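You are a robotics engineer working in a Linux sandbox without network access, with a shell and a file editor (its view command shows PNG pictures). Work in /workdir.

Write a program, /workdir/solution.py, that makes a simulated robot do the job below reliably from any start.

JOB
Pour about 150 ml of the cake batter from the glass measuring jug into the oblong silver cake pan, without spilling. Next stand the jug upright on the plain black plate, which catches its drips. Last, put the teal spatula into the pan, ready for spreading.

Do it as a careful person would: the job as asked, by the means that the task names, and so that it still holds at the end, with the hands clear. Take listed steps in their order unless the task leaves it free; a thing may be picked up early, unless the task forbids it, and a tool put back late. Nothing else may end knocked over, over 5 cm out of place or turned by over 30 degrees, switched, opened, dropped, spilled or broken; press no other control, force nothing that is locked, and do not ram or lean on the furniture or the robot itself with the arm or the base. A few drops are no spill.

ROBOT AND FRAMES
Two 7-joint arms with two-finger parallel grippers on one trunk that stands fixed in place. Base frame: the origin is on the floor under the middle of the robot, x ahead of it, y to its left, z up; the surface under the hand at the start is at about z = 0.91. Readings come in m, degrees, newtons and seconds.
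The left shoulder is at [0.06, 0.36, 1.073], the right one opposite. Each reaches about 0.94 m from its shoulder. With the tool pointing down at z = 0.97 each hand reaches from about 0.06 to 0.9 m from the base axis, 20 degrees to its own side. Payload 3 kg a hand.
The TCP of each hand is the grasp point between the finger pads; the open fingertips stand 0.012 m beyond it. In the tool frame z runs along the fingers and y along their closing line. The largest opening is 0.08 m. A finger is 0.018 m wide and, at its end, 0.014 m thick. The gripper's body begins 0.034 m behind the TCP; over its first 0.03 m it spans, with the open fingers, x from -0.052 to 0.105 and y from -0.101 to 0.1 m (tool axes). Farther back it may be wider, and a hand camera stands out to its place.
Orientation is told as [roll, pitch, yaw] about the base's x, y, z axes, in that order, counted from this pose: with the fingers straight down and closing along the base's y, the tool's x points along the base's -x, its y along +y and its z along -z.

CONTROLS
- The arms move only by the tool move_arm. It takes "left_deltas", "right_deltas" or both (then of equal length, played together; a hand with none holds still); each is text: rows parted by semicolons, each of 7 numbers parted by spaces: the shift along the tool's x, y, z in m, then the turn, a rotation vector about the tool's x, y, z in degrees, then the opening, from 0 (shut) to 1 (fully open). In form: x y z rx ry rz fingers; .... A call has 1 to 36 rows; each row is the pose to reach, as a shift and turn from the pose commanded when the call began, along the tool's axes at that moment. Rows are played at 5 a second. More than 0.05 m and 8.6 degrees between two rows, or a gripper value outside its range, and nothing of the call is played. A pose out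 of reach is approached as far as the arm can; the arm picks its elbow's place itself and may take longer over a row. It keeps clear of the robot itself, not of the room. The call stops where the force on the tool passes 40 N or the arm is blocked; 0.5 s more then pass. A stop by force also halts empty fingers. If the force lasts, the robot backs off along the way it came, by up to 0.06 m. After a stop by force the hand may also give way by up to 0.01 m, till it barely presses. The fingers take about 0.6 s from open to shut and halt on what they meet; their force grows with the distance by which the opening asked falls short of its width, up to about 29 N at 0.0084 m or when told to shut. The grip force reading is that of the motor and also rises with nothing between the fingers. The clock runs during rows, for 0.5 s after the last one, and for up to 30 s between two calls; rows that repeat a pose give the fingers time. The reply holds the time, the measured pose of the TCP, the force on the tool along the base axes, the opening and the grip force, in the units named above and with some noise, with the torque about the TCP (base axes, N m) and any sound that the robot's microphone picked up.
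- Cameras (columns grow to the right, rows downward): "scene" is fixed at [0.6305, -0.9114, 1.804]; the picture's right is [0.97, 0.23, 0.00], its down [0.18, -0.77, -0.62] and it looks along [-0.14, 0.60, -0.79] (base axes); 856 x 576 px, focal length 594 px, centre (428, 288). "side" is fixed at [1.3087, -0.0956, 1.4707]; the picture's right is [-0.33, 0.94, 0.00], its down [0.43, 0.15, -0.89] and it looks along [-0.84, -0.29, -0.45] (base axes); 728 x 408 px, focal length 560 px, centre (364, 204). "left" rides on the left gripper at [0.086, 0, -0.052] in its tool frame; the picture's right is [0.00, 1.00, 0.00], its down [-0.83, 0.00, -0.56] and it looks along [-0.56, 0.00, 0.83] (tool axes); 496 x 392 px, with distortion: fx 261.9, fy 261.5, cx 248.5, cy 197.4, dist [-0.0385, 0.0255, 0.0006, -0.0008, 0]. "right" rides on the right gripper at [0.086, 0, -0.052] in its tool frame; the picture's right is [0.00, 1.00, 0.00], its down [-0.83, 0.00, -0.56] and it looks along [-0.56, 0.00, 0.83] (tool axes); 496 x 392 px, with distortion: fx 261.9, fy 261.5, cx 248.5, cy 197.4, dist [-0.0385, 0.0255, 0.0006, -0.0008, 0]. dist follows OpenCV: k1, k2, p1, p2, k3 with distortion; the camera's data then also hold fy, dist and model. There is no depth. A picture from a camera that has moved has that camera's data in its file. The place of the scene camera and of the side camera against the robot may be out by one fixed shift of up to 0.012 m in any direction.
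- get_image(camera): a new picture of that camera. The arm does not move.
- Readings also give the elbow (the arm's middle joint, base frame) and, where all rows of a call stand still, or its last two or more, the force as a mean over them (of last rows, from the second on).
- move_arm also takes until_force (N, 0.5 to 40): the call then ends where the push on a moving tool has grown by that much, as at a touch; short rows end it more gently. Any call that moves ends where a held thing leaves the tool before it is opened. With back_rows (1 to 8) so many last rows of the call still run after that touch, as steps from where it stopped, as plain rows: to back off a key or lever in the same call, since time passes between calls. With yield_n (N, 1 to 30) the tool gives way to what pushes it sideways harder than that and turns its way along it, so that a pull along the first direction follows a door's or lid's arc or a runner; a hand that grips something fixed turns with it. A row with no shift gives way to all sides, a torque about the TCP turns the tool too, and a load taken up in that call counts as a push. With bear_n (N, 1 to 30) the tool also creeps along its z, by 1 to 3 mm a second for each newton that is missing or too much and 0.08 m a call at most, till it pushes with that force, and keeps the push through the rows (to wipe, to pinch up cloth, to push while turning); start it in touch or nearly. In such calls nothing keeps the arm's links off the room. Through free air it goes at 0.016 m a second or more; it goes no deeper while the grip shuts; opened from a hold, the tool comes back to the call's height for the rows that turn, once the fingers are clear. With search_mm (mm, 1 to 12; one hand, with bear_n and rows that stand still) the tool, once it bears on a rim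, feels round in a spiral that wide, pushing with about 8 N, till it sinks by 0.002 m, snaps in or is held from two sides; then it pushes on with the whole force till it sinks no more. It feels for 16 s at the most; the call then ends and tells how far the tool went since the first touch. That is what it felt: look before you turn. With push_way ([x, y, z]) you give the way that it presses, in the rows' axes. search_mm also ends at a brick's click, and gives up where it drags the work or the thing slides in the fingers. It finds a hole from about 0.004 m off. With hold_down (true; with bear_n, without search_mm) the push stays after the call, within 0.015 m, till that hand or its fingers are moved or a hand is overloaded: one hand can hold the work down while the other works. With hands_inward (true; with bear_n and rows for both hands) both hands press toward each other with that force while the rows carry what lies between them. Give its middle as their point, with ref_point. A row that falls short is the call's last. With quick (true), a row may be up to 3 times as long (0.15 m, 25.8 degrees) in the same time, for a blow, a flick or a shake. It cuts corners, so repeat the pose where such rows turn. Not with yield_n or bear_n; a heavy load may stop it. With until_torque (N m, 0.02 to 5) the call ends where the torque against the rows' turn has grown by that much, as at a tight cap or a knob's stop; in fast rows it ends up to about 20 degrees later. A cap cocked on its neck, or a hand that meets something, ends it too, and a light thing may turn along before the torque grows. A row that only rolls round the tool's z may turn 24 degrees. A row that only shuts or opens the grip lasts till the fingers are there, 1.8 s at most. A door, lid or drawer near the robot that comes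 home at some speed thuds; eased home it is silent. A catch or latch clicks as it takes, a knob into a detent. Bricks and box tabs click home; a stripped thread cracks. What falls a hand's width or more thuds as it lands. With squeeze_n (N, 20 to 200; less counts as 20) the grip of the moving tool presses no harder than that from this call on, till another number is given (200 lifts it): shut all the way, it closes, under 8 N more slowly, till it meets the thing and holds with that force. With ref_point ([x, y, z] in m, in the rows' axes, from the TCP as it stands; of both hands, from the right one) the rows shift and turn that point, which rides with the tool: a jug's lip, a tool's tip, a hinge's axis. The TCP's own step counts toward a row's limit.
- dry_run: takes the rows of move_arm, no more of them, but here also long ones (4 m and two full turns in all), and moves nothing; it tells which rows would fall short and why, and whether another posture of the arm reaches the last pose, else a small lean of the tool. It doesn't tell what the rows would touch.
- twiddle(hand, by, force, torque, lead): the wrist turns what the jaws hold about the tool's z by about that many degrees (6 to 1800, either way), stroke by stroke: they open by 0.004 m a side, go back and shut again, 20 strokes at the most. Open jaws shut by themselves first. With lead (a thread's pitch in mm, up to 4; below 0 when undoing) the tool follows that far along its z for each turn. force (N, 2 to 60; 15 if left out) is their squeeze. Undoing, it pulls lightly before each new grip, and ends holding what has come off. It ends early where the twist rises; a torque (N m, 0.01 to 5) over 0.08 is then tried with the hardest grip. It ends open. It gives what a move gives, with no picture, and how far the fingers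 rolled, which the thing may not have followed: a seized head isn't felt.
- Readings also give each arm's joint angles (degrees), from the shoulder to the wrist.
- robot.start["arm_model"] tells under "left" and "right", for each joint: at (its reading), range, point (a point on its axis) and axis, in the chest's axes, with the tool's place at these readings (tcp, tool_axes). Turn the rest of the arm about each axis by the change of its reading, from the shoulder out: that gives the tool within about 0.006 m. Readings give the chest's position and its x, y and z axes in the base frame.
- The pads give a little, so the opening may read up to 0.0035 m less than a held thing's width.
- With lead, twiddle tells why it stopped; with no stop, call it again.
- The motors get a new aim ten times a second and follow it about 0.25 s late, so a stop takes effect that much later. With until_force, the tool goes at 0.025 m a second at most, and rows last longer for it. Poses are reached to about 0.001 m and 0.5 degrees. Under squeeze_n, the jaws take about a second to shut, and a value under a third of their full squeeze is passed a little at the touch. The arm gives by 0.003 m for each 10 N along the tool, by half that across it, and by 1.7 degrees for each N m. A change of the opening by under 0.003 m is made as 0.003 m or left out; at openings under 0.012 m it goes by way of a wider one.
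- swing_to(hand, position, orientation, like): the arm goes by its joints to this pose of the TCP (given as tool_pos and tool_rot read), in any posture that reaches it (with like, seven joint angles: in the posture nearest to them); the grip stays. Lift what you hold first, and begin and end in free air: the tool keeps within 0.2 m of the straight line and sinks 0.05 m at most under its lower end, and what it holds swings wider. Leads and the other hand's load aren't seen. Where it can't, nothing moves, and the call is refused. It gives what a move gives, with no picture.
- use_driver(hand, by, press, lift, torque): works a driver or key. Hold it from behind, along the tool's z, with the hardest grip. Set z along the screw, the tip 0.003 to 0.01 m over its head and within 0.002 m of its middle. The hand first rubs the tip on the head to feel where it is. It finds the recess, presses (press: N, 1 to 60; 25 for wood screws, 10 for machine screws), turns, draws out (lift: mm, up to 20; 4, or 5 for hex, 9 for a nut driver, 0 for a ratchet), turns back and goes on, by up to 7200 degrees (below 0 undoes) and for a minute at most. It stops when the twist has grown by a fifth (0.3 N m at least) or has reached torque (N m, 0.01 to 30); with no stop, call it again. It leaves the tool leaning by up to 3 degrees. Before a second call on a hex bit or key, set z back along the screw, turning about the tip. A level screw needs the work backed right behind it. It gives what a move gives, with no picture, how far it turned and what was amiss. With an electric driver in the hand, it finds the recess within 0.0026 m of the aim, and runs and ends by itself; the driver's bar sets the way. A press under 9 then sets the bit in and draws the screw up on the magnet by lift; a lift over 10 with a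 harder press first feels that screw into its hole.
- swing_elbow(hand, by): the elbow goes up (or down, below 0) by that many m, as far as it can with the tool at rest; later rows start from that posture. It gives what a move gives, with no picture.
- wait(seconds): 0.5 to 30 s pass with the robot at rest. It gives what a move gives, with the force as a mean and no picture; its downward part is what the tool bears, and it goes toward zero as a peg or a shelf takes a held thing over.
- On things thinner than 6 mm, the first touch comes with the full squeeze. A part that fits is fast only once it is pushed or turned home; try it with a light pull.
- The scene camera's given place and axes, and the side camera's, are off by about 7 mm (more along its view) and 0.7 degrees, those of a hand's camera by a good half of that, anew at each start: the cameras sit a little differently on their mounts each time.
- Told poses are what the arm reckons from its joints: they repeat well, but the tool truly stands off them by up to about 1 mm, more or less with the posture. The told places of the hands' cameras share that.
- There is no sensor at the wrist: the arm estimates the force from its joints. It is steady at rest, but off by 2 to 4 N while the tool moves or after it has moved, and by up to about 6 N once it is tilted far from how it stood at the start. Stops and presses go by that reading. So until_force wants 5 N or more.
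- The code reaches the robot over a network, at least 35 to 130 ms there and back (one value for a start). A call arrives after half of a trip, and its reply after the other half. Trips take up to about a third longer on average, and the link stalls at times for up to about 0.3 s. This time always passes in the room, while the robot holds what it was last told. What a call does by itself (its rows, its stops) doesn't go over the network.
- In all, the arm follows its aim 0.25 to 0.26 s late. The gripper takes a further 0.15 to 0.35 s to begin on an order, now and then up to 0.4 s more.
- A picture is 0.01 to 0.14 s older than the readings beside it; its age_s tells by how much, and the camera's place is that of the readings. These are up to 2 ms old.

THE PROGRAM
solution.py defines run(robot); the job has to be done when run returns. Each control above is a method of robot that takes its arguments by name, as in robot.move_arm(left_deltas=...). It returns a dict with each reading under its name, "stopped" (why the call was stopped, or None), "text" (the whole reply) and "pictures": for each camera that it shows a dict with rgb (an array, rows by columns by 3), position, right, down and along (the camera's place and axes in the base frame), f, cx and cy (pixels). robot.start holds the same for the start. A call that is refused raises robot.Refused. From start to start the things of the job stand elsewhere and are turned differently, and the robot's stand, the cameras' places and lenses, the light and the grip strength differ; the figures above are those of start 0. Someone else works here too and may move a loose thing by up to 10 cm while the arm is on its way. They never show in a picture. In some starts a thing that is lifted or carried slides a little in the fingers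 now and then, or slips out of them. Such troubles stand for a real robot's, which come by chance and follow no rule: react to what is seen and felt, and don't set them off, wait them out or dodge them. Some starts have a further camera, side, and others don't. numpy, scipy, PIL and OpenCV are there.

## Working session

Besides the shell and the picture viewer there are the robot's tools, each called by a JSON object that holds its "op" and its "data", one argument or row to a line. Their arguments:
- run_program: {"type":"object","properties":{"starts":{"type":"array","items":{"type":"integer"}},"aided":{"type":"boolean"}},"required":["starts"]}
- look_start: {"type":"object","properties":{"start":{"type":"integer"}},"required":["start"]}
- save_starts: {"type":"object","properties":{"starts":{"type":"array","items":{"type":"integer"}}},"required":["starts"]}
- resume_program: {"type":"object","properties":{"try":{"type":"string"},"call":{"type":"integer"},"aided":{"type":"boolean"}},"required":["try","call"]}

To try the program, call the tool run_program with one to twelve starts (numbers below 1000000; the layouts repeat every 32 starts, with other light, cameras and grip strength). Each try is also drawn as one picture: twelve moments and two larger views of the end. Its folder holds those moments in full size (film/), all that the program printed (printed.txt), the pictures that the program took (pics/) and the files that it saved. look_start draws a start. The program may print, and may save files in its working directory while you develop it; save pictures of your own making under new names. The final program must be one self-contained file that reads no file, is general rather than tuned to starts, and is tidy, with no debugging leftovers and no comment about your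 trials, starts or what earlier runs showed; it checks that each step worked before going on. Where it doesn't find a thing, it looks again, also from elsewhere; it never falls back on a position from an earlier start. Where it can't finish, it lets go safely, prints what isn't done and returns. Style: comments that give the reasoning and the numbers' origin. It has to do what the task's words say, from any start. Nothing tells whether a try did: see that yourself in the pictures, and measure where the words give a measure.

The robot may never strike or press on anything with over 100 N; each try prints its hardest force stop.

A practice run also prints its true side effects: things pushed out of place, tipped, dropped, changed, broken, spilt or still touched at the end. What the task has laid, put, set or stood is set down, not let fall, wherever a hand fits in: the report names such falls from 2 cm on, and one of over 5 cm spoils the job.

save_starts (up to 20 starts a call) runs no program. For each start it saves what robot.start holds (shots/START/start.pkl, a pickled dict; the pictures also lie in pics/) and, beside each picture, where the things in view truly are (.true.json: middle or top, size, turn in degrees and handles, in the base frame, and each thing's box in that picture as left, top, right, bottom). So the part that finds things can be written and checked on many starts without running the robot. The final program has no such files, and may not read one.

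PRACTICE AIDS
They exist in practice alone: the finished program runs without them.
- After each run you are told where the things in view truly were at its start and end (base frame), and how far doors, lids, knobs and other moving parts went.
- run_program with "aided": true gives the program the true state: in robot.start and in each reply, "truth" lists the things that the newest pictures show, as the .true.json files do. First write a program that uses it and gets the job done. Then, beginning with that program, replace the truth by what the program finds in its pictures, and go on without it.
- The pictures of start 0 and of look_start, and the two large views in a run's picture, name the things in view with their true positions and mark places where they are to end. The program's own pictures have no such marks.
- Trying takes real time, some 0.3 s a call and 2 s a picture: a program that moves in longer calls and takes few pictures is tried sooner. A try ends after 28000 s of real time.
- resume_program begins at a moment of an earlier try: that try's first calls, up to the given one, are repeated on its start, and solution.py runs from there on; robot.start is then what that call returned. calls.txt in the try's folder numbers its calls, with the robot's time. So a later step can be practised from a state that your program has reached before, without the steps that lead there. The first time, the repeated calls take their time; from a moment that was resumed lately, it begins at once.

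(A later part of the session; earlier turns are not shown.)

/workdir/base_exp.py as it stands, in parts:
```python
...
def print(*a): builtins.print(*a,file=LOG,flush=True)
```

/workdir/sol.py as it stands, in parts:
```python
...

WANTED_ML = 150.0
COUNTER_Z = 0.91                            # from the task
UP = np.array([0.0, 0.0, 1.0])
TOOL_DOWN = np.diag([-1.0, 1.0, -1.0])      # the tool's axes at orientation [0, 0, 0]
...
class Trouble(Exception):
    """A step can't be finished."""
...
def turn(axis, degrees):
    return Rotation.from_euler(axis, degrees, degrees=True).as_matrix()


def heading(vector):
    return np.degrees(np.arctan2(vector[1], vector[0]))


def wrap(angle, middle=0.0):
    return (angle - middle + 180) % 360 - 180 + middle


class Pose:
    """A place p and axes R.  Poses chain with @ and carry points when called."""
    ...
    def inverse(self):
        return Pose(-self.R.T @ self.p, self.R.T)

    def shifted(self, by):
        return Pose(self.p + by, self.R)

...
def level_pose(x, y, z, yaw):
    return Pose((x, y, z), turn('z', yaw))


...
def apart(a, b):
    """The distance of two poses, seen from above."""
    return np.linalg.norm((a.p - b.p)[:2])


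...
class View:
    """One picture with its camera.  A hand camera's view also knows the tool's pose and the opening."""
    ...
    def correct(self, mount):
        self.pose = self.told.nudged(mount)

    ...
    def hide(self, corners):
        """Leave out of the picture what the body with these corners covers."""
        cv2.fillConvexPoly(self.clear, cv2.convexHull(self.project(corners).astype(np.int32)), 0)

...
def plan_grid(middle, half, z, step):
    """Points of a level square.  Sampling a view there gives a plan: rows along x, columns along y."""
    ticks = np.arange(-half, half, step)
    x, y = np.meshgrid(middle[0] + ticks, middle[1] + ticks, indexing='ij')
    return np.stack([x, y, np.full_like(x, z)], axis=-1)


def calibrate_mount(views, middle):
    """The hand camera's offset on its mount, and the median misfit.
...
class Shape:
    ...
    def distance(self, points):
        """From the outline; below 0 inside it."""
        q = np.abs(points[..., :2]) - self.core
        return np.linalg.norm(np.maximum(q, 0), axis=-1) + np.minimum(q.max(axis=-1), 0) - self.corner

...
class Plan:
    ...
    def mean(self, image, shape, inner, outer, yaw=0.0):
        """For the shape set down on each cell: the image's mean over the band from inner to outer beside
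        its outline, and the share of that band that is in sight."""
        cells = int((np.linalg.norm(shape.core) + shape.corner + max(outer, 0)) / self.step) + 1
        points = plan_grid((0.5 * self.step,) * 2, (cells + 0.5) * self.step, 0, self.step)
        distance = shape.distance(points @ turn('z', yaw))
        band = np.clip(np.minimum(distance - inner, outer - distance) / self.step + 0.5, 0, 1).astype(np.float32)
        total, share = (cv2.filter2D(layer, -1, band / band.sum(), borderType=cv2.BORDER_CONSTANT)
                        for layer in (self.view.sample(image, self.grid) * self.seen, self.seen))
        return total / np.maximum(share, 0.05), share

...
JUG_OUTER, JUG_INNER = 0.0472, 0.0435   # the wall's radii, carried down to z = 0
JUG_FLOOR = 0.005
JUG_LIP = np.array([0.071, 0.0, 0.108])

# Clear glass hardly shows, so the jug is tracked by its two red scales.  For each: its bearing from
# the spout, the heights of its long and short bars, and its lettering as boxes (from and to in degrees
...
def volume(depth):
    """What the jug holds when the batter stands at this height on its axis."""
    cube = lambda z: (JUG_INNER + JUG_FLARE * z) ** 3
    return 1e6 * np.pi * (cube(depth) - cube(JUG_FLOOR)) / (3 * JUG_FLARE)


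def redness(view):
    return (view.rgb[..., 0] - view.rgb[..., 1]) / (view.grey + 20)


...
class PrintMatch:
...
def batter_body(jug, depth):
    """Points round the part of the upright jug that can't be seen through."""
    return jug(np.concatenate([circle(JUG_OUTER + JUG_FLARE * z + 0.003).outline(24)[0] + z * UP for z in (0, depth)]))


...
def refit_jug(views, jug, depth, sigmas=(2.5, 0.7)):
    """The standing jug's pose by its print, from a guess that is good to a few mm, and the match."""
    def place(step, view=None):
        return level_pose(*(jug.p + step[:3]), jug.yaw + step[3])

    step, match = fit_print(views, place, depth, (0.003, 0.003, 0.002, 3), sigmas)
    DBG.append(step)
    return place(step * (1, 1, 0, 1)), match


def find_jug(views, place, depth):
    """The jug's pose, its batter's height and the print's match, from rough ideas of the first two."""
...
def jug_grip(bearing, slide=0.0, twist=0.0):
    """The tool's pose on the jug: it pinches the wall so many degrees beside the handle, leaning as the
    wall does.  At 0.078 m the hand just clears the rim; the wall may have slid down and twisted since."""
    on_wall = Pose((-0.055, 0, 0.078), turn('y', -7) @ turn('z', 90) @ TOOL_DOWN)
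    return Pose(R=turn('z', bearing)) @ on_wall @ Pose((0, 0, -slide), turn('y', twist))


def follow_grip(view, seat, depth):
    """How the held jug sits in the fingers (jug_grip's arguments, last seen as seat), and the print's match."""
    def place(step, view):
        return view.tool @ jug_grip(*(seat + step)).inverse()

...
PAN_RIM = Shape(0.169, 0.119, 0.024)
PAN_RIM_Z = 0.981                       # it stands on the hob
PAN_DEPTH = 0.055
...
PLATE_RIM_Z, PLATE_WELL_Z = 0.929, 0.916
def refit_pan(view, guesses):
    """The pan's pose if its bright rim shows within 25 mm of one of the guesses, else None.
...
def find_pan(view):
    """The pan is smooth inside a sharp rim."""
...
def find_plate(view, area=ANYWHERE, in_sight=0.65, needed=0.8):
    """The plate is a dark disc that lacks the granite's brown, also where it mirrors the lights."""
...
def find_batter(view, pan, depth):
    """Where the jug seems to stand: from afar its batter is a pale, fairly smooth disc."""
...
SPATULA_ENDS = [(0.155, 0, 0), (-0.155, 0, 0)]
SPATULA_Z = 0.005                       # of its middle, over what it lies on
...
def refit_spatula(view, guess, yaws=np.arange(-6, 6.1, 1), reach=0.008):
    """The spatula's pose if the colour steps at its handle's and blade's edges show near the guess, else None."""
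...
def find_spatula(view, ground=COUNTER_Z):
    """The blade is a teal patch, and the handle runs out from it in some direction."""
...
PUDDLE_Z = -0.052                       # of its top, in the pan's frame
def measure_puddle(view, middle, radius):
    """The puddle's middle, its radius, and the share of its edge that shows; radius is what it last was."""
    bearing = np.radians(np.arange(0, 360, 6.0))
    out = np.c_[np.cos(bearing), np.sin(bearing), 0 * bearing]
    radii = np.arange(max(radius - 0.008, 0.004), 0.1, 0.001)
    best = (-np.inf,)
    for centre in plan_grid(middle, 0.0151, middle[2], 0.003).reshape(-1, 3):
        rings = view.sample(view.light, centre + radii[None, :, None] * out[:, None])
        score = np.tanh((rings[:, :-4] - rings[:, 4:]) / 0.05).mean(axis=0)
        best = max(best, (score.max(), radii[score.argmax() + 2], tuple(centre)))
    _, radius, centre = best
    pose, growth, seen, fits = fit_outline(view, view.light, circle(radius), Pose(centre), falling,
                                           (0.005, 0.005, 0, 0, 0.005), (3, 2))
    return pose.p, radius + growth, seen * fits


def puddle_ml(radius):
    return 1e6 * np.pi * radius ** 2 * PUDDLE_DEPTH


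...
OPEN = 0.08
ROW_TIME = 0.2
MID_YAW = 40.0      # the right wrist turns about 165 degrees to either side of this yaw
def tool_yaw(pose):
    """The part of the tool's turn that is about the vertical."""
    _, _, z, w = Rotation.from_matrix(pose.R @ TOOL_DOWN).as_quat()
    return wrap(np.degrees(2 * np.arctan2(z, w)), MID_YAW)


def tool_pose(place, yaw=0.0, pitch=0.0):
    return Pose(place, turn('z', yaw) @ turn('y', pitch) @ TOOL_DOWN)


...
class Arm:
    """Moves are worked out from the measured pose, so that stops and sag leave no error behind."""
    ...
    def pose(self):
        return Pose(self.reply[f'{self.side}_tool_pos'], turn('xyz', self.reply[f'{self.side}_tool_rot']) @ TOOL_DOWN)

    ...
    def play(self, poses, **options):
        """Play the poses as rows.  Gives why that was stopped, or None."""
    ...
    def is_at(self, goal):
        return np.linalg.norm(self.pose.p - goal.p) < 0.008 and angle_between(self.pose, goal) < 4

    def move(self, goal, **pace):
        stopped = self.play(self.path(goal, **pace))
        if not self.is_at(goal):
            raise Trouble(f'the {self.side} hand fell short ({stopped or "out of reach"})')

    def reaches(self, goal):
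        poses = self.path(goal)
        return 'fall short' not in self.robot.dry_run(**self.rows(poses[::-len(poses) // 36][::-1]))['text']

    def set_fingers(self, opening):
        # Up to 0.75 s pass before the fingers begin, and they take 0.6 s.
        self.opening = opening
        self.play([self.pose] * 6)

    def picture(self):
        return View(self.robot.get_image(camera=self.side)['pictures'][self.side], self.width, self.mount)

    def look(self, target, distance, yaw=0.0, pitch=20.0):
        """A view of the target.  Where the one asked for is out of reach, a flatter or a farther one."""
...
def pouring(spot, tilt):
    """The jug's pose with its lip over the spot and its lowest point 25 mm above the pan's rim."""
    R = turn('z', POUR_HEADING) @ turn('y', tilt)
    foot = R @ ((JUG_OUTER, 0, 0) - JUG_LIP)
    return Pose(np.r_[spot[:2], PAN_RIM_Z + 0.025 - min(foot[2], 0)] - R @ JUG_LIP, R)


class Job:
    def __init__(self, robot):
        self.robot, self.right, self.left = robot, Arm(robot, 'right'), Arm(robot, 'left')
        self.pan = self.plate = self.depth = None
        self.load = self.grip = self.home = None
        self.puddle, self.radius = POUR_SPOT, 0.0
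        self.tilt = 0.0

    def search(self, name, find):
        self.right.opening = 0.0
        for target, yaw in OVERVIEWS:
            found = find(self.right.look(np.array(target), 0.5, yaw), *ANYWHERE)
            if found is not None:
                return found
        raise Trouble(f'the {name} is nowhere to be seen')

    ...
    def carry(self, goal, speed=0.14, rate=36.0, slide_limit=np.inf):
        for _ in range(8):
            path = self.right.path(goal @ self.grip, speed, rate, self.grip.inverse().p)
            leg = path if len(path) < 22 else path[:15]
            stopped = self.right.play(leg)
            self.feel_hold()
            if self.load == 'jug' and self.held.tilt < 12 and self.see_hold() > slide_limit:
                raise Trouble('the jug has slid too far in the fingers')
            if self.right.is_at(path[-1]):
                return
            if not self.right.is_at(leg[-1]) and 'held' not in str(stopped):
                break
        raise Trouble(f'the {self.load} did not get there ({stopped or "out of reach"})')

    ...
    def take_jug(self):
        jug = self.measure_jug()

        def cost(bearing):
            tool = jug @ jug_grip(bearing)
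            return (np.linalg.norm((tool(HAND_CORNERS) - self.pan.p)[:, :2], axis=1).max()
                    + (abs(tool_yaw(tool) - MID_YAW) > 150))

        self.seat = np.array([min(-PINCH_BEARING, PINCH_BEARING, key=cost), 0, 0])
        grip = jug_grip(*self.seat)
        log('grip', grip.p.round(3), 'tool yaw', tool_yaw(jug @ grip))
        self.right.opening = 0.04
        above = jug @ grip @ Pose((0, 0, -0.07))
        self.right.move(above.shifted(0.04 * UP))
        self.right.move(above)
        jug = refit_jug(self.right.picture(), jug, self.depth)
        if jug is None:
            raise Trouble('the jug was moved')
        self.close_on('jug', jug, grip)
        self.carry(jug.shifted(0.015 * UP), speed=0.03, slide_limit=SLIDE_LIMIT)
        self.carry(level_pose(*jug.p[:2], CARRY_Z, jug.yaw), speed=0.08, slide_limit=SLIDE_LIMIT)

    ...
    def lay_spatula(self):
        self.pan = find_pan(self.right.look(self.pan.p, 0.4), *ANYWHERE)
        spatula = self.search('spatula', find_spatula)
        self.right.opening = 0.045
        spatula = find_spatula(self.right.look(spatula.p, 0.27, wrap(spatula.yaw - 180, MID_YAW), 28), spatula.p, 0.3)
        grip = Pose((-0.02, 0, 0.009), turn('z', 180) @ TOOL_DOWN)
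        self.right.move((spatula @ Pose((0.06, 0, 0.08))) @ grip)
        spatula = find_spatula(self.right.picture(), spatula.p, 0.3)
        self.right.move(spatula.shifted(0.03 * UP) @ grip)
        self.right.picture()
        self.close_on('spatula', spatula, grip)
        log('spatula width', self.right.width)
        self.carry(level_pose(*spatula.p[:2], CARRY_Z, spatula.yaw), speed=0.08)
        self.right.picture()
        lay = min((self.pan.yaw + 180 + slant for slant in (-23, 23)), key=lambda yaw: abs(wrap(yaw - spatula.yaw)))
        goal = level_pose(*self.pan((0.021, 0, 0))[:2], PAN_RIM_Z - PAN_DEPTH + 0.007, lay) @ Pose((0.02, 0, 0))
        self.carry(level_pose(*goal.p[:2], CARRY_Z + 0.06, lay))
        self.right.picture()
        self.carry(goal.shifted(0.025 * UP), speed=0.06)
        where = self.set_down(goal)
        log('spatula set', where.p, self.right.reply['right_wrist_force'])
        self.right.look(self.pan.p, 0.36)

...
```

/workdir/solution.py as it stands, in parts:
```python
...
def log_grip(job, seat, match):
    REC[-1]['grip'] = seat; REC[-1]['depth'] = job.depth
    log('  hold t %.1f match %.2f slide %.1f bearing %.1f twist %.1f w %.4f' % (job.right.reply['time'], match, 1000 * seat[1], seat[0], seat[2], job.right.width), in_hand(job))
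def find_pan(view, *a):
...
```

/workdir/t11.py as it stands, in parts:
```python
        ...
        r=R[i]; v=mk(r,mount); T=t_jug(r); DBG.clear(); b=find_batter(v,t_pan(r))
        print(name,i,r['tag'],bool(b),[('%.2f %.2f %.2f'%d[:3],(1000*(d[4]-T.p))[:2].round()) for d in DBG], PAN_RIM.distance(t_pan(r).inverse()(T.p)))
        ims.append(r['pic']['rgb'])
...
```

```bash
cd /workdir; cat > src/f_job.py <<'EOF'
# ---------------------------------------------------------------- the job

SHOULDER = np.array([0.06, -0.36, 1.073])       # the right one, from the task
LEFT_REST = tool_pose((0.40, 0.22, 1.30))       # out of the right arm's way
# Spots to look over the counter from 0.5 m, and the hand's yaw for each.  Together they cover its reach.
OVERVIEWS = [((0.64, -0.33), 0), ((0.82, -0.40), 0), ((0.70, -0.20), -25), ((0.55, -0.42), 0), ((0.60, -0.05), 20)]
# The outline of the gripper's body, in tool axes: a bar along the closing line, and the camera.
HAND = np.array([(x, y, 0) for x in (-0.04, 0.04) for y in np.linspace(-0.1, 0.1, 9)] + [(0.105, 0, 0)])

# The jug is wider than the fingers open, and it swings in a grip on its handle.  So its wall is pinched,
# as near the handle as the fingers fit, where it stays on top while the jug is tipped.
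PINCH_BEARING = 34.0
SLIDE_LIMIT = 0.010                 # a third of the wall that is between the fingers
WIDTHS = {'jug': (0.002, 0.012), 'spatula': (0.007, 0.032)}     # about the 4 mm wall and the 14 mm handle
CARRY_Z = PAN_RIM_Z + 0.045         # of the jug's foot
POUR_SPOT = np.array([-0.055, 0.0, PUDDLE_Z])   # in the pan's frame; the puddle stays 20 mm off the walls
POUR_HEADING = -110.0               # of the spout: toward the robot's right, where the wrist can tip farthest
READY_TILT = 35.0                   # nothing runs yet; a half-full jug begins to pour at about 50 degrees

BALANCE_X = 0.025                   # on the spatula; gripped elsewhere, it swings down in the fingers
SPATULA_CARRY_Z = PAN_RIM_Z + 0.13  # the blade clears the rim even if it does swing down
SPATULA_SLANT = 23.0                # at this angle it lies flat on the pan's floor of 0.304 by 0.202 m


def pouring(spot, tilt):
    """The jug's pose with its lip over the spot and its lowest point 25 mm above the pan's rim."""
    R = turn('z', POUR_HEADING) @ turn('y', tilt)
    foot = R @ ((JUG_OUTER, 0, 0) - JUG_LIP)
    return Pose(np.r_[spot[:2], PAN_RIM_Z + 0.025 - min(foot[2], 0)] - R @ JUG_LIP, R)


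def wrist_strain(tool):
    return abs(tool_yaw(tool) - MID_YAW)


class Job:
    def __init__(self, robot):
        self.robot, self.right, self.left = robot, Arm(robot, 'right'), Arm(robot, 'left')
        self.overviews = list(OVERVIEWS)
        self.pan = self.plate = self.jug = None         # where they were last seen or left
        self.depth = 0.04                               # of the batter in the jug; a first guess
        self.puddle, self.radius = POUR_SPOT, 0.0       # of the batter in the pan, in the pan's frame
        self.load = self.grip = self.home = None        # what is held, the tool's pose on it, where it stood
        self.pinch = self.blocked_bearing = None
        self.tilt = 0.0

    def search(self, name, find):
        """Look over the counter from one place after another, till the thing shows."""
        self.right.opening = 0.0
        for spot, yaw in self.overviews:
            found = find(self.right.look(np.r_[spot, COUNTER_Z], 0.5, yaw))
            if found is not None:
                return found
        raise Trouble(f'the {name} is nowhere to be seen')

    # ---- holding things

    @property
    def held(self):
        return self.right.pose @ self.grip.inverse()

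    def close_on(self, name):
        self.right.set_fingers(0.0)
        log('closed on', name, self.right.width, self.right.pose.p)
        if not WIDTHS[name][0] < self.right.width < WIDTHS[name][1]:
            raise Trouble(f'the fingers did not close on the {name}')

    def feel_hold(self):
        if self.right.width < WIDTHS[self.load][0]:
            name, self.load = self.load, None
            raise Trouble(f'the {name} has slipped out of the fingers')

    def carry(self, goal, speed=0.14, rate=36.0, slide_limit=np.inf):
        """Take what is held to the goal, in legs of about 3 s with a check of the hold after each."""
        for _ in range(8):
            path = self.right.path(goal @ self.grip, speed, rate, self.grip.inverse().p)
            leg = path if len(path) < 22 else path[:15]
            stopped = self.right.play(leg)
            self.feel_hold()
            if self.load == 'jug' and self.held.tilt < 12:
                bearing, slide, twist = self.pinch.follow(self.right.picture(), self.depth)
                self.grip = jug_grip(bearing, slide, twist)
                log_grip(self, (bearing, slide, twist))
                if slide > slide_limit:
                    raise Trouble('the jug has slid too far in the fingers')
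            if self.right.is_at(path[-1]):
                return
            # The robot also stops when the held thing merely slides; that is no reason to give up.
            if not self.right.is_at(leg[-1]) and 'held' not in str(stopped):
                break
        raise Trouble(f'the {self.load} did not get there ({stopped or "out of reach"})')

    def let_go(self, opening):
        """Open the fingers and draw them straight out."""
        self.right.set_fingers(opening)
        self.load = None
        self.right.play(self.right.path(self.right.pose @ Pose((0, 0, -0.06)), speed=0.08))

    def set_down(self, goal, too_high=np.inf):
        """Lower what is held till it rests, and let it go."""
        if self.right.touch_down(goal @ self.grip, 0.004) > too_high:
            raise Trouble(f'something is under the {self.load}')
        if self.load == 'jug':
            self.jug = level_pose(*self.held.p[:2], goal.p[2], self.held.yaw)
        log('set down', self.load, (1000 * (self.held.p - goal.p)).round(1), round(self.held.tilt, 1), self.right.reply['right_wrist_force'])
        self.let_go(0.04 if self.load == 'jug' else 0.03)

    # ---- taking the jug

    def measure_jug(self):
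        """Find the jug from afar, then measure it in four close views, which also calibrate the camera."""
        batter = self.search('jug', lambda view: find_batter(view, self.pan, self.depth))
        self.right.opening = OPEN
        views = [self.right.look(batter.p + 0.02 * UP, 0.28, yaw, pitch)
                 for yaw, pitch in ((45, 0), (0, 25), (-20, -15), (-75, -5))]
        mount, misfit = calibrate_mount(views, batter.p)
        if misfit < 0.001:
            self.right.mount = mount
        for view in views:
            view.correct(self.right.mount)
        ground = PLATE_WELL_Z if apart(batter, self.plate) < 0.06 else COUNTER_Z
        jug, depth, match = find_jug(views, (*batter.p[:2], ground), self.depth)
        log('jug', off('jug', jug), 'match %.2f V %.0f misfit %.2f' % (match, volume(depth), misfit * 1000), (1000 * mount).round(1))
        if match < PRINT_SHOWS:
            raise Trouble('the jug is not where it seemed to be')
        self.jug, self.depth = jug, depth
        return jug

    def take_jug(self):
        jug = self.measure_jug()

        def drawback(bearing):
            # Toward the pan nothing stands as high as the hand.  The wrist's range and an earlier touch weigh more.
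            tool = jug @ jug_grip(bearing)
            spread = np.linalg.norm((tool(HAND) - self.pan.p)[:, :2], axis=1).max()
            return spread + 2 * (wrist_strain(tool) > 150) + (bearing == self.blocked_bearing)

        bearing = min(-PINCH_BEARING, PINCH_BEARING, key=drawback)
        tool = jug @ jug_grip(bearing)
        above = tool @ Pose((0, 0, -0.07))
        self.right.opening = 0.04
        self.right.move(above.shifted(0.04 * UP))
        self.right.move(above)
        seen, match = refit_jug([self.right.picture()], jug, self.depth)
        log('pre-grasp', bearing, round(tool_yaw(tool)), off('jug', seen), 'match %.2f' % match)
        if match < PRINT_SHOWS or apart(seen, jug) > 0.007:
            raise Trouble('the jug was moved')
        if self.right.play(self.right.path(tool, speed=0.025), until_force=10) or not self.right.is_at(tool):
            self.blocked_bearing = bearing
            raise Trouble('the way to the jug is not free')
        self.close_on('jug')
        self.pinch = Pinch(self.right.picture(), bearing, self.depth)
        log('pinch', self.pinch.error.round(4), 'match %.2f' % self.pinch.match)
        if self.pinch.match < 0.2 or abs(self.pinch.error[0]) > 7:
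            self.blocked_bearing = bearing
            raise Trouble('the jug does not sit in the fingers as it should')
        self.load, self.grip, self.home = 'jug', jug_grip(bearing), jug
        self.carry(jug.shifted(0.015 * UP), speed=0.03, slide_limit=SLIDE_LIMIT)
        self.carry(level_pose(*jug.p[:2], CARRY_Z, jug.yaw), speed=0.08, slide_limit=SLIDE_LIMIT)

    # ---- pouring

    def over_pan(self):
        """The upright jug's pose before and after the pour: its spout is over the pan, where drips belong."""
        return level_pose(*(self.pan.p[:2] + (-0.1, -0.03)), CARRY_Z, POUR_HEADING)

    def tip(self, tilt, rate):
        """Tip the jug about its lip."""
        spot = self.pan(self.puddle) if self.spot is None else self.spot
        tilts = np.linspace(self.tilt, tilt, int(abs(tilt - self.tilt) / rate / ROW_TIME) + 2)[1:]
        stopped = self.right.play([pouring(spot, t) @ self.grip for t in tilts])
        self.tilt = self.held.tilt if stopped else tilt
        self.feel_hold()

    def see_puddle(self, view, pan):
        """Bring the puddle's measure up to date.  Gives whether it shows."""
        middle, radius, share = measure_puddle(view, pan(self.puddle), self.radius)
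        log('  puddle t %.1f tilt %.1f V %.1f share %.2f' % (self.right.reply['time'], self.tilt, puddle_ml(radius), share), (1000 * pan.inverse()(middle)[:2]).round(), in_hand(self))
        shows = share > 0.6 and radius > 0.008
        if shows:
            self.puddle, self.radius = pan.inverse()(middle), radius
        return shows

    def let_run(self, pan, blind_tilt):
        """Tip on till the wanted amount is as good as in the pan, or the puddle can't be followed."""
        self.tip(45, 10)
        times, amounts, unseen = [], [], 0
        while self.tilt < 110 and len(times) < 100:
            unseen = 0 if self.see_puddle(self.left.picture(), pan) else unseen + 1
            times, amounts = times + [self.right.reply['time']], amounts + [puddle_ml(self.radius)]
            flow = (amounts[-1] - amounts[-3:][0]) / max(times[-1] - times[-3:][0], 0.5)
            # About a second's flow and 1 ml still arrive while the jug is tipped back.
            if amounts[-1] + flow + 1 > WANTED_ML or (unseen > 1 and (self.radius or self.tilt > blind_tilt)):
                break
            # The flow (ml/s) is eased off toward the end.  0.4 degrees a step make up for the sinking level.
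            wanted = np.clip((WANTED_ML - amounts[-1]) / 5, 2.5, 10)
            self.tip(self.tilt + np.clip(0.4 + 0.3 * (wanted - flow), -2, 2), 12)
        self.tip(READY_TILT, 30)
        self.robot.wait(seconds=1)

    def pour(self):
        """The right hand tips the jug while the left hand's camera measures the puddle that grows in the pan."""
        self.left.move(LEFT_REST)
        self.pan = self.search('pan', find_pan)
        self.plate = self.search('plate', find_plate)
        log('pan', off('pan', self.pan), 'plate', off('plate', self.plate))
        self.take_jug()
        total = volume(self.depth) + puddle_ml(self.radius)
        self.carry(self.over_pan(), slide_limit=SLIDE_LIMIT)
        for rounds, yaw in enumerate((-35, -50, -25, -35)):
            self.spot = self.pan(self.puddle)
            self.carry(pouring(self.spot, READY_TILT), rate=25)
            self.tilt = READY_TILT
            view = self.left.look(self.spot, 0.40, yaw, -6)
            pan = refit_pan(view, [self.pan]) or find_pan(view)
            log('left', self.left.pose.p, off('pan', pan), DBG[-1])
            if pan is None:
                continue
            if apart(pan, self.pan) > 0.015:
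                self.pan = level_pose(*pan.p[:2], PAN_RIM_Z, pan.yaw)
                self.left.move(LEFT_REST)
                continue
            if self.radius or self.begun:
                self.see_puddle(view, pan)
            if puddle_ml(self.radius) < ENOUGH_ML:
                self.begun = True
                self.let_run(pan, 64 + 4 * rounds)
            shows = self.see_puddle(self.left.picture(), pan)
            self.depth = batter_depth(total - puddle_ml(self.radius))
            if shows and puddle_ml(self.radius) > ENOUGH_ML:
                print(f'Poured {puddle_ml(self.radius):.0f} ml.')
                self.left.move(LEFT_REST)
                self.right_jug()
                return
        raise Trouble(f'only {puddle_ml(self.radius):.0f} ml show in the pan')

    def right_jug(self):
        self.carry(self.over_pan())
        self.tilt = 0.0

    # ---- standing the jug on the plate

    def by_plate(self, offset):
        """The jug's pose at an offset (away from the shoulder, sideways, up) from the plate's middle.  The
        plate can lie at the very end of the arm's reach, so the jug is held from the shoulder's side."""
        frame = level_pose(*self.plate.p[:2], PLATE_WELL_Z, heading(self.plate.p - SHOULDER))
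        return frame @ level_pose(*offset, 180 - heading(self.grip.p))

    def plate_behind(self, view, jug, needed):
        view.hide(batter_body(jug, self.depth))
        plate = find_plate(view, (jug.p, 0.3), 0.25, needed)
        log('  plate', off('plate', plate), ['%.2f %.2f %.2f' % d[:3] for d in DBG[-1:]])
        return plate

    def aim_at_plate(self):
        """Look at the plate past the jug, then bring the jug close over it.  Gives where it is to stand."""
        for height in (CARRY_Z - PLATE_WELL_Z, 0.2):
            self.carry(self.by_plate((-0.08, -0.015, height)))
            plate = self.plate_behind(self.right.picture(), self.held, 0.6)
            if plate is not None:
                break
        else:
            raise Trouble('the plate is not where it was')
        self.plate = plate
        # Out of reach, the jug may stand 18 mm short and still on the flat of the plate, and go in leaning.
        for short, lean in ((0, 0), (0.006, 0), (0.012, 0), (0.012, 1.5), (0.014, 3), (0.016, 5), (0.018, 8)):
            goal = self.by_plate((-short, 0, JUG_OUTER * np.sin(np.radians(lean))))
            sideways = turn('z', heading(plate.p - SHOULDER))[:, 1]
            goal = Pose(goal.p, Rotation.from_rotvec(-lean * sideways, degrees=True).as_matrix() @ goal.R)
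            if self.right.reaches(goal.shifted(0.04 * UP) @ self.grip):
                break
        log('short', short, lean)
        self.carry(goal.shifted(0.03 * UP))
        return goal

    def jug_is_on_plate(self):
        self.right.opening = OPEN
        for yaw, pitch in ((0, 20), (-30, -10), (25, 0)):
            view = self.right.look(self.jug.p + 0.04 * UP, 0.3, yaw, pitch)
            jug, match = refit_jug([view], self.jug, self.depth)
            log('standing jug', off('jug', jug), 'match %.2f' % match)
            plate = self.plate_behind(view, jug, 0.5)
            if match > PRINT_SHOWS and plate is not None and apart(jug, plate) < 0.03:
                return True
        return False

    def stand_jug(self):
        if self.load is None:
            self.plate = self.search('plate', lambda view: self.plate_behind(view, self.jug, 0.6))
            self.take_jug()
        goal = self.aim_at_plate()
        # From here the jug hides most of the plate, but enough shows to tell whether it has been moved.
        plate = self.plate_behind(self.right.picture(), self.held, 0.4)
        if plate is None or apart(plate, self.plate) > 0.02:
            goal = self.aim_at_plate()
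        self.set_down(goal, too_high=0.008)
        self.right.move(self.right.pose.shifted((-0.05, 0, 0.05)))
        if not self.jug_is_on_plate():
            raise Trouble('the jug does not stand on the plate')

    # ---- the spatula

    def grip_spatula(self):
        """Close the fingers on the handle, as near its balance point as the pan leaves room for the hand."""
        rough = self.search('spatula', find_spatula)
        # The camera goes on the blade's side, unless the wrist can't turn so.
        axes = min(turn('z', 180) @ TOOL_DOWN, TOOL_DOWN, key=lambda R: wrist_strain(rough @ Pose(R=R)) > 150)
        self.right.opening = 0.03
        spatula = find_spatula(self.right.look(rough.p, 0.27, tool_yaw(rough @ Pose(R=axes)), 28))
        log('spatula', off('spatula', rough), off('spatula', spatula), np.round(DBG[-1], 2))
        if spatula is None:
            raise Trouble('the spatula is not where it seemed to be')
        # At this height the fingertips, 12 mm beyond the TCP, stand on the counter.
        grips = [Pose((BALANCE_X + x, 0, 0.012 - SPATULA_Z), axes) for x in sorted(np.arange(-16, 4) / 100, key=abs)]
        grips = [grip for grip in grips if PAN_RIM.distance((self.pan.inverse() @ spatula @ grip)(HAND)).min() > 0.005]
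        if not grips:
            raise Trouble('there is no room for the hand beside the pan')
        tool = spatula @ grips[0]
        self.right.move(tool.shifted(0.1 * UP))
        self.right.move(tool.shifted(0.05 * UP))
        seen = refit_spatula(self.right.picture(), spatula)
        log('  pre-grasp', grips[0].p, off('spatula', seen), np.round(DBG[-1], 2))
        if axes[0, 0] > 0 and (seen is None or apart(seen, spatula) > 0.007):
            raise Trouble('the spatula was moved')
        self.right.move(tool.shifted(0.02 * UP), speed=0.06)
        self.right.touch_down(tool, 0.002)
        self.close_on('spatula')
        self.load, self.grip = 'spatula', grips[0]
        self.home = self.held

    def take_spatula(self):
        self.grip_spatula()
        miss = self.grip.p[0] - BALANCE_X
        if abs(miss) > 0.015:
            # Draw it clear of the pan along its length, and take it anew.
            clear = self.home @ Pose((miss + 0.015 * np.sign(miss), 0, 0))
            self.carry(clear.shifted(0.003 * UP), speed=0.04)
            self.set_down(clear)
            self.right.move(self.right.pose.shifted(0.08 * UP))
            self.grip_spatula()
        self.carry(level_pose(*self.home.p[:2], SPATULA_CARRY_Z, self.home.yaw), speed=0.12)

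    def in_pan(self):
        """The spatula's pose on the pan's floor: its blade in the batter, the hand midway between the long walls."""
        poses = [level_pose(0, 0, SPATULA_Z + 0.002 - PAN_DEPTH, 180 + slant) for slant in (-SPATULA_SLANT, SPATULA_SLANT)]
        poses = [self.pan @ pose.shifted((0.003, -pose(self.grip.p)[1], 0)) for pose in poses]
        return min(poses, key=lambda pose: abs(tool_yaw(pose @ self.grip) - self.right.yaw) + 360 * (wrist_strain(pose @ self.grip) > 150))

    def spatula_is_in_pan(self, yaw):
        self.right.opening = OPEN
        view = self.right.look(self.pan.p, 0.4, yaw)
        pan = refit_pan(view, [self.pan]) or self.search('pan', find_pan)
        self.pan = level_pose(*pan.p[:2], PAN_RIM_Z, pan.yaw)
        log('pan', off('pan', pan), 'right camera V %.1f' % puddle_ml(measure_puddle(view, pan(self.puddle), self.radius)[1]))
        spatula = find_spatula(view, PAN_RIM_Z - PAN_DEPTH)
        log('in pan?', off('spatula', spatula))
        return spatula is not None and PAN_RIM.distance((pan.inverse() @ spatula)(SPATULA_ENDS)).max() < 0

    def lay_spatula(self):
        if self.spatula_is_in_pan(0):
            return
        self.take_spatula()
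        for _ in range(3):
            goal = self.in_pan()
            self.carry(level_pose(*goal.p[:2], SPATULA_CARRY_Z, goal.yaw), speed=0.18, rate=40)
            view = self.right.picture()
            for x, half in (((-0.155, 0.07), 0.014), ((0.065, 0.155), 0.033)):
                view.hide(self.held([(end, side * half, 0) for end in x for side in (-1, 1)]))
            pan = refit_pan(view, [self.pan]) or find_pan(view)
            log('pan under spatula', off('pan', pan), DBG[-1], in_hand(self))
            if pan is None or apart(pan, self.pan) < 0.008:
                break
            self.pan = level_pose(*pan.p[:2], PAN_RIM_Z, pan.yaw)
        if pan is None:
            raise Trouble('the pan is not where it was')
        self.carry(goal.shifted(0.02 * UP), speed=0.1)
        self.set_down(goal, too_high=0.02)
        self.right.move(self.right.pose.shifted(0.08 * UP))
        if not (self.spatula_is_in_pan(0) or self.spatula_is_in_pan(-25)):
            raise Trouble('the spatula does not lie in the pan')

    # ---- when something goes wrong

    def put_back(self):
        """Take what is held back to where it stood."""
        if self.tilt:
            self.tip(READY_TILT, 30)
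            self.left.move(LEFT_REST)
            self.right_jug()
        height = self.held.p[2] if apart(self.held, self.home) < 0.02 else max(self.held.p[2], CARRY_Z)
        self.carry(level_pose(*self.held.p[:2], height, self.held.yaw), speed=0.08)
        self.carry(level_pose(*self.home.p[:2], height, self.home.yaw))
        self.carry(self.home.shifted(0.015 * UP), speed=0.08)
        self.set_down(self.home)

    def recover(self):
        """Leave the right hand empty, open and well above everything."""
        if self.load is None:
            self.let_go(0.04)
        else:
            try:
                self.put_back()
            except (Trouble, self.robot.Refused):
                if self.load is not None:
                    self.set_down(level_pose(*self.held.p[:2], COUNTER_Z, self.held.yaw))
        self.tilt = 0.0
        self.right.play(self.right.path(self.right.pose.shifted(np.clip(1.2 - self.right.pose.p[2], 0, 0.15) * UP)))
        self.overviews.append(self.overviews.pop(0))

    def attempt(self, step):
        """Give the step four tries, each with a fresh look from another place."""
        for _ in range(4):
            try:
                step()
                return True
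            except (Trouble, self.robot.Refused) as trouble:
                log('TROUBLE', self.right.reply['time'], trouble)
                print(f'Trouble: {trouble}.')
                self.recover()
        return False


def run(robot):
    job = Job(robot)
    steps = [('pouring the batter', job.pour), ('standing the jug on the plate', job.stand_jug),
             ('putting the spatula into the pan', job.lay_spatula)]
    while steps and job.attempt(steps[0][1]):
        steps.pop(0)
    print(f'Not done: {"; ".join(name for name, _ in steps)}.' if steps else 'All done.')
EOF
python3 - <<'EOF'
s=open('/workdir/src/f_job.py').read()
s=s.replace("        spot = self.pan(self.puddle) if self.spot is None else self.spot\n","").replace("pouring(spot, t) @ self.grip for t in tilts","pouring(self.spot, t) @ self.grip for t in tilts")
s=s.replace("        self.tilt = 0.0\n\n    def search","        self.spot, self.tilt = None, 0.0                # where the jug's lip is kept over, and its tilt\n\n    def search")
s=s.replace("""            if self.radius or self.begun:
                self.see_puddle(view, pan)
            if puddle_ml(self.radius) < ENOUGH_ML:
                self.begun = True
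""","""            self.see_puddle(view, pan)
            if puddle_ml(self.radius) < ENOUGH_ML:
""")
open('/workdir/src/f_job.py','w').write(s)

s=open('/workdir/src/a_head.py').read()
s=s.replace("WANTED_ML = 150.0\n","WANTED_ML = 150.0\nENOUGH_ML = 138.0                           # a second pour adds about 10 ml at the least\n")
open('/workdir/src/a_head.py','w').write(s)

s=open('/workdir/src/c_jug.py').read()
s=s.replace('''def redness(view):''','''def batter_depth(ml):
    depths = np.linspace(JUG_FLOOR, JUG_LIP[2], 50)
    return float(np.interp(ml, volume(depths), depths))


def redness(view):''')
s=s.replace("JUG_LIP = np.array([0.071, 0.0, 0.108])\n","JUG_LIP = np.array([0.071, 0.0, 0.108])\nPRINT_SHOWS = 0.35                      # the print explains over half of the red detail, a wrong pose a fifth\n")
s+='''

class Pinch:
    """Follows how the jug sits in the fingers.  The view before it is lifted tells the camera's error."""

    def __init__(self, view, bearing, depth):
        seat = np.array([bearing, 0.0, 0.0])
        self.seen, self.match = follow_grip(view, seat, depth)
        self.error = self.seen - seat

    def follow(self, view, depth):
        seen, match = follow_grip(view, self.seen, depth)
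        DBG.append(match)
        if match > 0.6 * self.match:
            self.seen = seen
        return self.seen - self.error
'''
open('/workdir/src/c_jug.py','w').write(s)

s=open('/workdir/src/e_arm.py').read()
s=s.replace('''    def set_fingers(self''','''    def touch_down(self, goal, close):
        """Lower the tool toward the goal till it touches, and ease off.  Gives how far above the goal that was."""
        for _ in range(4):
            before = self.pose.p[2]
            self.play(self.path(goal.shifted(-0.02 * UP), speed=0.012), until_force=5)
            height = self.pose.p[2] - goal.p[2]
            log('  touch', round(1000 * height, 1), self.reply[f'{self.side}_wrist_force'])
            # The force reading wanders by up to 4 N, so an early stop counts only if the next push gets no lower.
            if height < close or self.pose.p[2] > before - 0.0015:
                break
        self.play([self.pose.shifted(0.001 * UP)])
        return height

    def set_fingers(self''')
open('/workdir/src/e_arm.py','w').write(s)
s=open('/workdir/src/d_things.py').read()
s=s.replace("plan_grid(middle, 0.0151, middle[2], 0.003)","plan_grid(middle, 0.021, middle[2], 0.003)")
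open('/workdir/src/d_things.py','w').write(s)
EOF
cat > dev_rec.py <<'EOF'


# ---- dev only
import pickle, inspect, traceback
LOG = open('log.txt', 'w'); DBG = []
def log(*a): print(*a, file=LOG, flush=True)
REC = []; TRUTH = {}
def _picture(self):
    r = self.robot.get_image(camera=self.side)
    now = {t['name']: t for t in r.get('truth', None) or []}
    TRUTH.update(now)
    tag = '/'.join([f.function for f in inspect.stack(0)[1:5] if f.function not in ('look', 'run', '<listcomp>', '_run', '<module>', 'attempt')][::-1])
    REC.append(dict(tag=tag, side=self.side, pic=r['pictures'][self.side], width=self.width, truth=dict(TRUTH), fresh=list(now), time=r['time'], mount=self.mount, tool=(self.pose.p, self.pose.R)))
    return View(r['pictures'][self.side], self.width, self.mount)
Arm.picture = _picture
_play = Arm.play
def _logged(self, poses, **o):
    s = _play(self, poses, **o)
    if (s and 'as much as was asked' not in s) or 'out of reach' in self.reply['text'] or 'clear of' in self.reply['text']: log('  STOP', self.side, self.reply['time'], s, o, self.pose.p, self.width, self.reply[self.side + '_wrist_force'], [l for l in self.reply['text'].split('\n') if 'reach' in l or 'clear' in l])
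    return s
Arm.play = _logged
_run = run
def run(robot):
    TRUTH.update({t['name']: t for t in robot.start.get('truth', None) or []})
    try: _run(robot)
    except Exception: log(traceback.format_exc()); print('CRASH')
    finally: pickle.dump(REC, open('rec.pkl', 'wb'))
NAMES = dict(jug='glass measuring jug', pan='oblong cake pan', plate='side plate', spatula='teal spatula')
def off(name, pose):
    if pose is None: return 'None'
    t = TRUTH.get(NAMES[name])
    if t is None: return '[%.4f %.4f %.4f yaw %.1f]' % (*pose.p, pose.yaw)
    T = level_pose(*t['centre'], t['yaw'] - 90 * (name == 'pan')) @ Pose((0.0168 * (name == 'jug'), 0, 0))
    return '[err %.1f %.1f yaw %.1f]' % (*(1000 * (pose.p - T.p))[:2], 0 if name == 'plate' else wrap(pose.yaw - T.yaw))
def in_hand(job):
    t = TRUTH.get(NAMES.get(job.load))
    if t is None: return ''
    return 'true-in-hand %s tilt %s w %.4f' % ((1000 * (job.held.inverse()(t['centre']) - ((-0.0168, 0, 0.055) if job.load == 'jug' else 0))).round(0), t['tilt'], job.right.width)
def log_grip(job, seat):
    REC[-1]['grip'] = seat; REC[-1]['depth'] = job.depth
    log('  hold t %.1f match %.2f slide %.1f bearing %.1f twist %.1f' % (job.right.reply['time'], DBG[-1], 1000 * seat[1], seat[0], seat[2]), in_hand(job))
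EOF
cat > build.sh <<'EOF'
#!/bin/bash
# sol.py: sources as they are; dev.py: with recorder; final.py: without logging lines
cd /workdir; python3 - <<'PY'
import glob,re
s='\n\n\n'.join(open(f).read().strip('\n') for f in sorted(glob.glob('src/[a-z]_*.py')))+'\n'
open('sol.py','w').write(s)
open('dev.py','w').write(s+open('dev_rec.py').read())
open('final.py','w').write(''.join(l for l in s.splitlines(True) if not re.match(r'\s*(log\(|log_grip\(|DBG\.)',l)))
PY
EOF
./build.sh; cp dev.py solution.py; python3 -m py_compile final.py solution.py; python3 -m pyflakes final.py; wc final.py
```

```text
 1230  7528 60641 final.py
python3.13: No module named pyflakes
```

{"op": "run_program", "data": {
  "starts": [5,18],
  "aided": true
}}

```text
start 5: the program ran to its end; ended at 4 s after 4 calls; force stops 0; side effects: none; picture: runs/021_start5/film.png
truly, at the start (base frame, m): glass measuring jug middle [0.594, -0.364, 0.965], turned -125.0 degrees; oblong cake pan middle [0.665, -0.082, 0.953], turned 93.0 degrees; side plate middle [0.868, -0.389, 0.92], turned -177.0 degrees; teal spatula middle [0.417, -0.344, 0.915], turned 89.0 degrees; beater eject button middle [0.424, -0.595, 1.064], slid to -0.0 (shut 0.0, open 0.004); hand mixer speed slider middle [0.455, -0.592, 1.065], slid to 0.0 (shut 0.0, open 0.012); hand mixer middle [0.42, -0.604, 0.985], turned 95.0 degrees; measuring spoon middle [0.516, -0.678, 0.929], turned -65.0 degrees
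truly, at the end (base frame, m): glass measuring jug middle [0.594, -0.364, 0.965], turned -125.0 degrees; oblong cake pan middle [0.665, -0.082, 0.953], turned 93.0 degrees; side plate middle [0.868, -0.389, 0.92], turned -177.0 degrees; teal spatula middle [0.417, -0.344, 0.915], turned 89.0 degrees; hand mixer speed slider middle [0.455, -0.592, 1.065], slid to 0.0 (shut 0.0, open 0.012); beater eject button middle [0.424, -0.595, 1.064], slid to -0.0 (shut 0.0, open 0.004); far left burner knob middle [0.535, 0.419, 0.926], turned to 0.0 degrees (shut 0.0, open 200.0)
truly, parts that move: beater eject button slides from 0 (shut) to 4 (open) mm: -0 at the start, -0 to -0 on the way, -0 at the end; hand mixer speed slider slides from 0 (shut) to 12 (open) mm: 0 at the start, 0 to 0 on the way, 0 at the end; far left burner knob turns from 0 (shut) to 200 (open) degrees: 0 at the start, 0 to 0 on the way, 0 at the end
CRASH

start 18: the program ran to its end; ended at 5 s after 4 calls; force stops 0; side effects: none; picture: runs/021_start18/film.png
truly, at the start (base frame, m): glass measuring jug middle [0.577, -0.456, 0.965], turned -45.0 degrees; oblong cake pan middle [0.615, -0.132, 0.953], turned 93.0 degrees; side plate middle [0.853, -0.438, 0.92], turned 129.0 degrees; teal spatula middle [0.364, -0.307, 0.915], turned 87.0 degrees; hand mixer speed slider middle [0.405, -0.642, 1.065], slid to 0.0 (shut 0.0, open 0.012); beater eject button middle [0.374, -0.645, 1.064], slid to -0.0 (shut 0.0, open 0.004); hand mixer middle [0.37, -0.654, 0.985], turned 95.0 degrees; measuring spoon middle [0.466, -0.728, 0.929], turned -65.0 degrees
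truly, at the end (base frame, m): glass measuring jug middle [0.577, -0.456, 0.965], turned -45.0 degrees; oblong cake pan middle [0.615, -0.132, 0.953], turned 93.0 degrees; side plate middle [0.853, -0.438, 0.92], turned 129.0 degrees; teal spatula middle [0.364, -0.307, 0.915], turned 87.0 degrees; far left burner knob middle [0.485, 0.369, 0.926], turned to 0.0 degrees (shut 0.0, open 200.0); hand mixer speed slider middle [0.405, -0.642, 1.065], slid to 0.0 (shut 0.0, open 0.012); far right burner knob middle [0.583, 0.369, 0.926], turned to 0.0 degrees (shut 0.0, open 200.0)
truly, parts that move: hand mixer speed slider slides from 0 (shut) to 12 (open) mm: 0 at the start, 0 to 0 on the way, 0 at the end; beater eject button slides from 0 (shut) to 4 (open) mm: -0 at the start, -0 to -0 on the way, -0 at the end; far left burner knob turns from 0 (shut) to 200 (open) degrees: 0 at the start, 0 to 0 on the way, 0 at the end; far right burner knob turns from 0 (shut) to 200 (open) degrees: 0 at the start, 0 to 0 on the way, 0 at the end
CRASH
```

```bash
cd /workdir; cat runs/021_start5/log.txt
```

```text
Traceback (most recent call last):
  File "solution.py", line 1282, in run
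    try: _run(robot)
         ~~~~^^^^^^^
  File "solution.py", line 1255, in run
    while steps and job.attempt(steps[0][1]):
                    ~~~~~~~~~~~^^^^^^^^^^^^^
  File "solution.py", line 1242, in attempt
    step()
    ~~~~^^
  File "solution.py", line 1034, in pour
    self.pan = self.search('pan', find_pan)
               ~~~~~~~~~~~^^^^^^^^^^^^^^^^^
  File "solution.py", line 882, in search
    found = find(self.right.look(np.r_[spot, COUNTER_Z], 0.5, yaw))
                 ~~~~~~~~~~~~~~~^^^^^^^^^^^^^^^^^^^^^^^^^^^^^^^^^^
  File "solution.py", line 829, in look
    return self.picture()
           ~~~~~~~~~~~~^^
  File "solution.py", line 1270, in _picture
    REC.append(dict(tag=tag, side=self.side, pic=r['pictures'][self.side], width=self.width, truth=dict(TRUTH), fresh=list(now), time=r['time'], mount=self.mount, tool=(self.pose.p, self.pose.R)))
                                                                                                                                      ~^^^^^^^^
KeyError: 'time'
```

```bash
cd /workdir; sed -i "s/time=r\['time'\], mount/time=self.reply['time'], mount/" dev_rec.py; ./build.sh; cp dev.py solution.py
```

```text
(no output)
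```

{"op": "run_program", "data": {
  "starts": [5,18],
  "aided": true
}}

```text
start 5: the program ran to its end; ended at 144 s after 159 calls; force stops 0; side effects: none; picture: runs/022_start5/film.png
truly, at the start (base frame, m): glass measuring jug middle [0.594, -0.364, 0.965], turned -125.0 degrees; oblong cake pan middle [0.665, -0.082, 0.953], turned 93.0 degrees; side plate middle [0.868, -0.389, 0.92], turned -177.0 degrees; teal spatula middle [0.417, -0.344, 0.915], turned 89.0 degrees; beater eject button middle [0.424, -0.595, 1.064], slid to -0.0 (shut 0.0, open 0.004); hand mixer speed slider middle [0.455, -0.592, 1.065], slid to 0.0 (shut 0.0, open 0.012); hand mixer middle [0.42, -0.604, 0.985], turned 95.0 degrees; measuring spoon middle [0.516, -0.678, 0.929], turned -65.0 degrees
truly, at the end (base frame, m): glass measuring jug middle [0.855, -0.38, 0.971], turned -36.0 degrees; oblong cake pan middle [0.665, -0.082, 0.953], turned 93.0 degrees; side plate middle [0.868, -0.389, 0.92], turned -177.0 degrees; teal spatula middle [0.669, -0.09, 0.933], turned 160.0 degrees
truly, parts that move: beater eject button slides from 0 (shut) to 4 (open) mm: -0 at the start, -0 to -0 on the way, -0 at the end; hand mixer speed slider slides from 0 (shut) to 12 (open) mm: 0 at the start, 0 to 0 on the way, 0 at the end; far left burner knob turns from 0 (shut) to 200 (open) degrees: 0 at the start, 0 to 0 on the way, 0 at the end; stand mixer whisk turns from 0 (shut) to 360 (open) degrees: 0 at the start, 0 to 0 on the way, 0 at the end; top peninsula drawer slides from 0 (shut) to 475 (open) mm: 0 at the start, 0 to 0 on the way, 0 at the end; second peninsula drawer slides from 0 (shut) to 475 (open) mm: 0 at the start, 0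 to 0 on the way, 0 at the end; oven temperature dial turns from 0 (shut) to 260 (open) degrees: 0 at the start, 0 to 0 on the way, 0 at the end; far right burner knob turns from 0 (shut) to 200 (open) degrees: 0 at the start, 0 to 0 on the way, 0 at the end
Poured 150 ml.
All done.

start 18: the program ran to its end; ended at 179 s after 172 calls; force stops 0; side effects: none; picture: runs/022_start18/film.png
truly, at the start (base frame, m): glass measuring jug middle [0.577, -0.456, 0.965], turned -45.0 degrees; oblong cake pan middle [0.615, -0.132, 0.953], turned 93.0 degrees; side plate middle [0.853, -0.438, 0.92], turned 129.0 degrees; teal spatula middle [0.364, -0.307, 0.915], turned 87.0 degrees; hand mixer speed slider middle [0.405, -0.642, 1.065], slid to 0.0 (shut 0.0, open 0.012); beater eject button middle [0.374, -0.645, 1.064], slid to -0.0 (shut 0.0, open 0.004); hand mixer middle [0.37, -0.654, 0.985], turned 95.0 degrees; measuring spoon middle [0.466, -0.728, 0.929], turned -65.0 degrees
truly, at the end (base frame, m): glass measuring jug middle [0.837, -0.448, 0.971], turned 28.0 degrees; oblong cake pan middle [0.615, -0.132, 0.953], turned 93.0 degrees; side plate middle [0.853, -0.438, 0.92], turned 129.0 degrees; teal spatula middle [0.621, -0.141, 0.933], turned 160.0 degrees; far left burner knob middle [0.485, 0.369, 0.926], turned to 0.0 degrees (shut 0.0, open 200.0); far right burner knob middle [0.583, 0.369, 0.926], turned to 0.0 degrees (shut 0.0, open 200.0)
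truly, parts that move: hand mixer speed slider slides from 0 (shut) to 12 (open) mm: 0 at the start, 0 to 0 on the way, 0 at the end; beater eject button slides from 0 (shut) to 4 (open) mm: -0 at the start, -0 to -0 on the way, -0 at the end; far left burner knob turns from 0 (shut) to 200 (open) degrees: 0 at the start, 0 to 0 on the way, 0 at the end; far right burner knob turns from 0 (shut) to 200 (open) degrees: 0 at the start, 0 to 0 on the way, 0 at the end; stand mixer whisk turns from 0 (shut) to 360 (open) degrees: 0 at the start, 0 to 0 on the way, 0 at the end; top peninsula drawer slides from 0 (shut) to 475 (open) mm: 0 at the start, 0 to 0 on the way, 0 at the end; second peninsula drawer slides from 0 (shut) to 475 (open) mm: 0 at the start, 0 to 0 on the way, 0 at the end; oven temperature dial turns from 0 (shut) to 260 (open) degrees: 0 at the start, 0 to 0 on the way, 0 at the end
Poured 153 ml.
All done.
```

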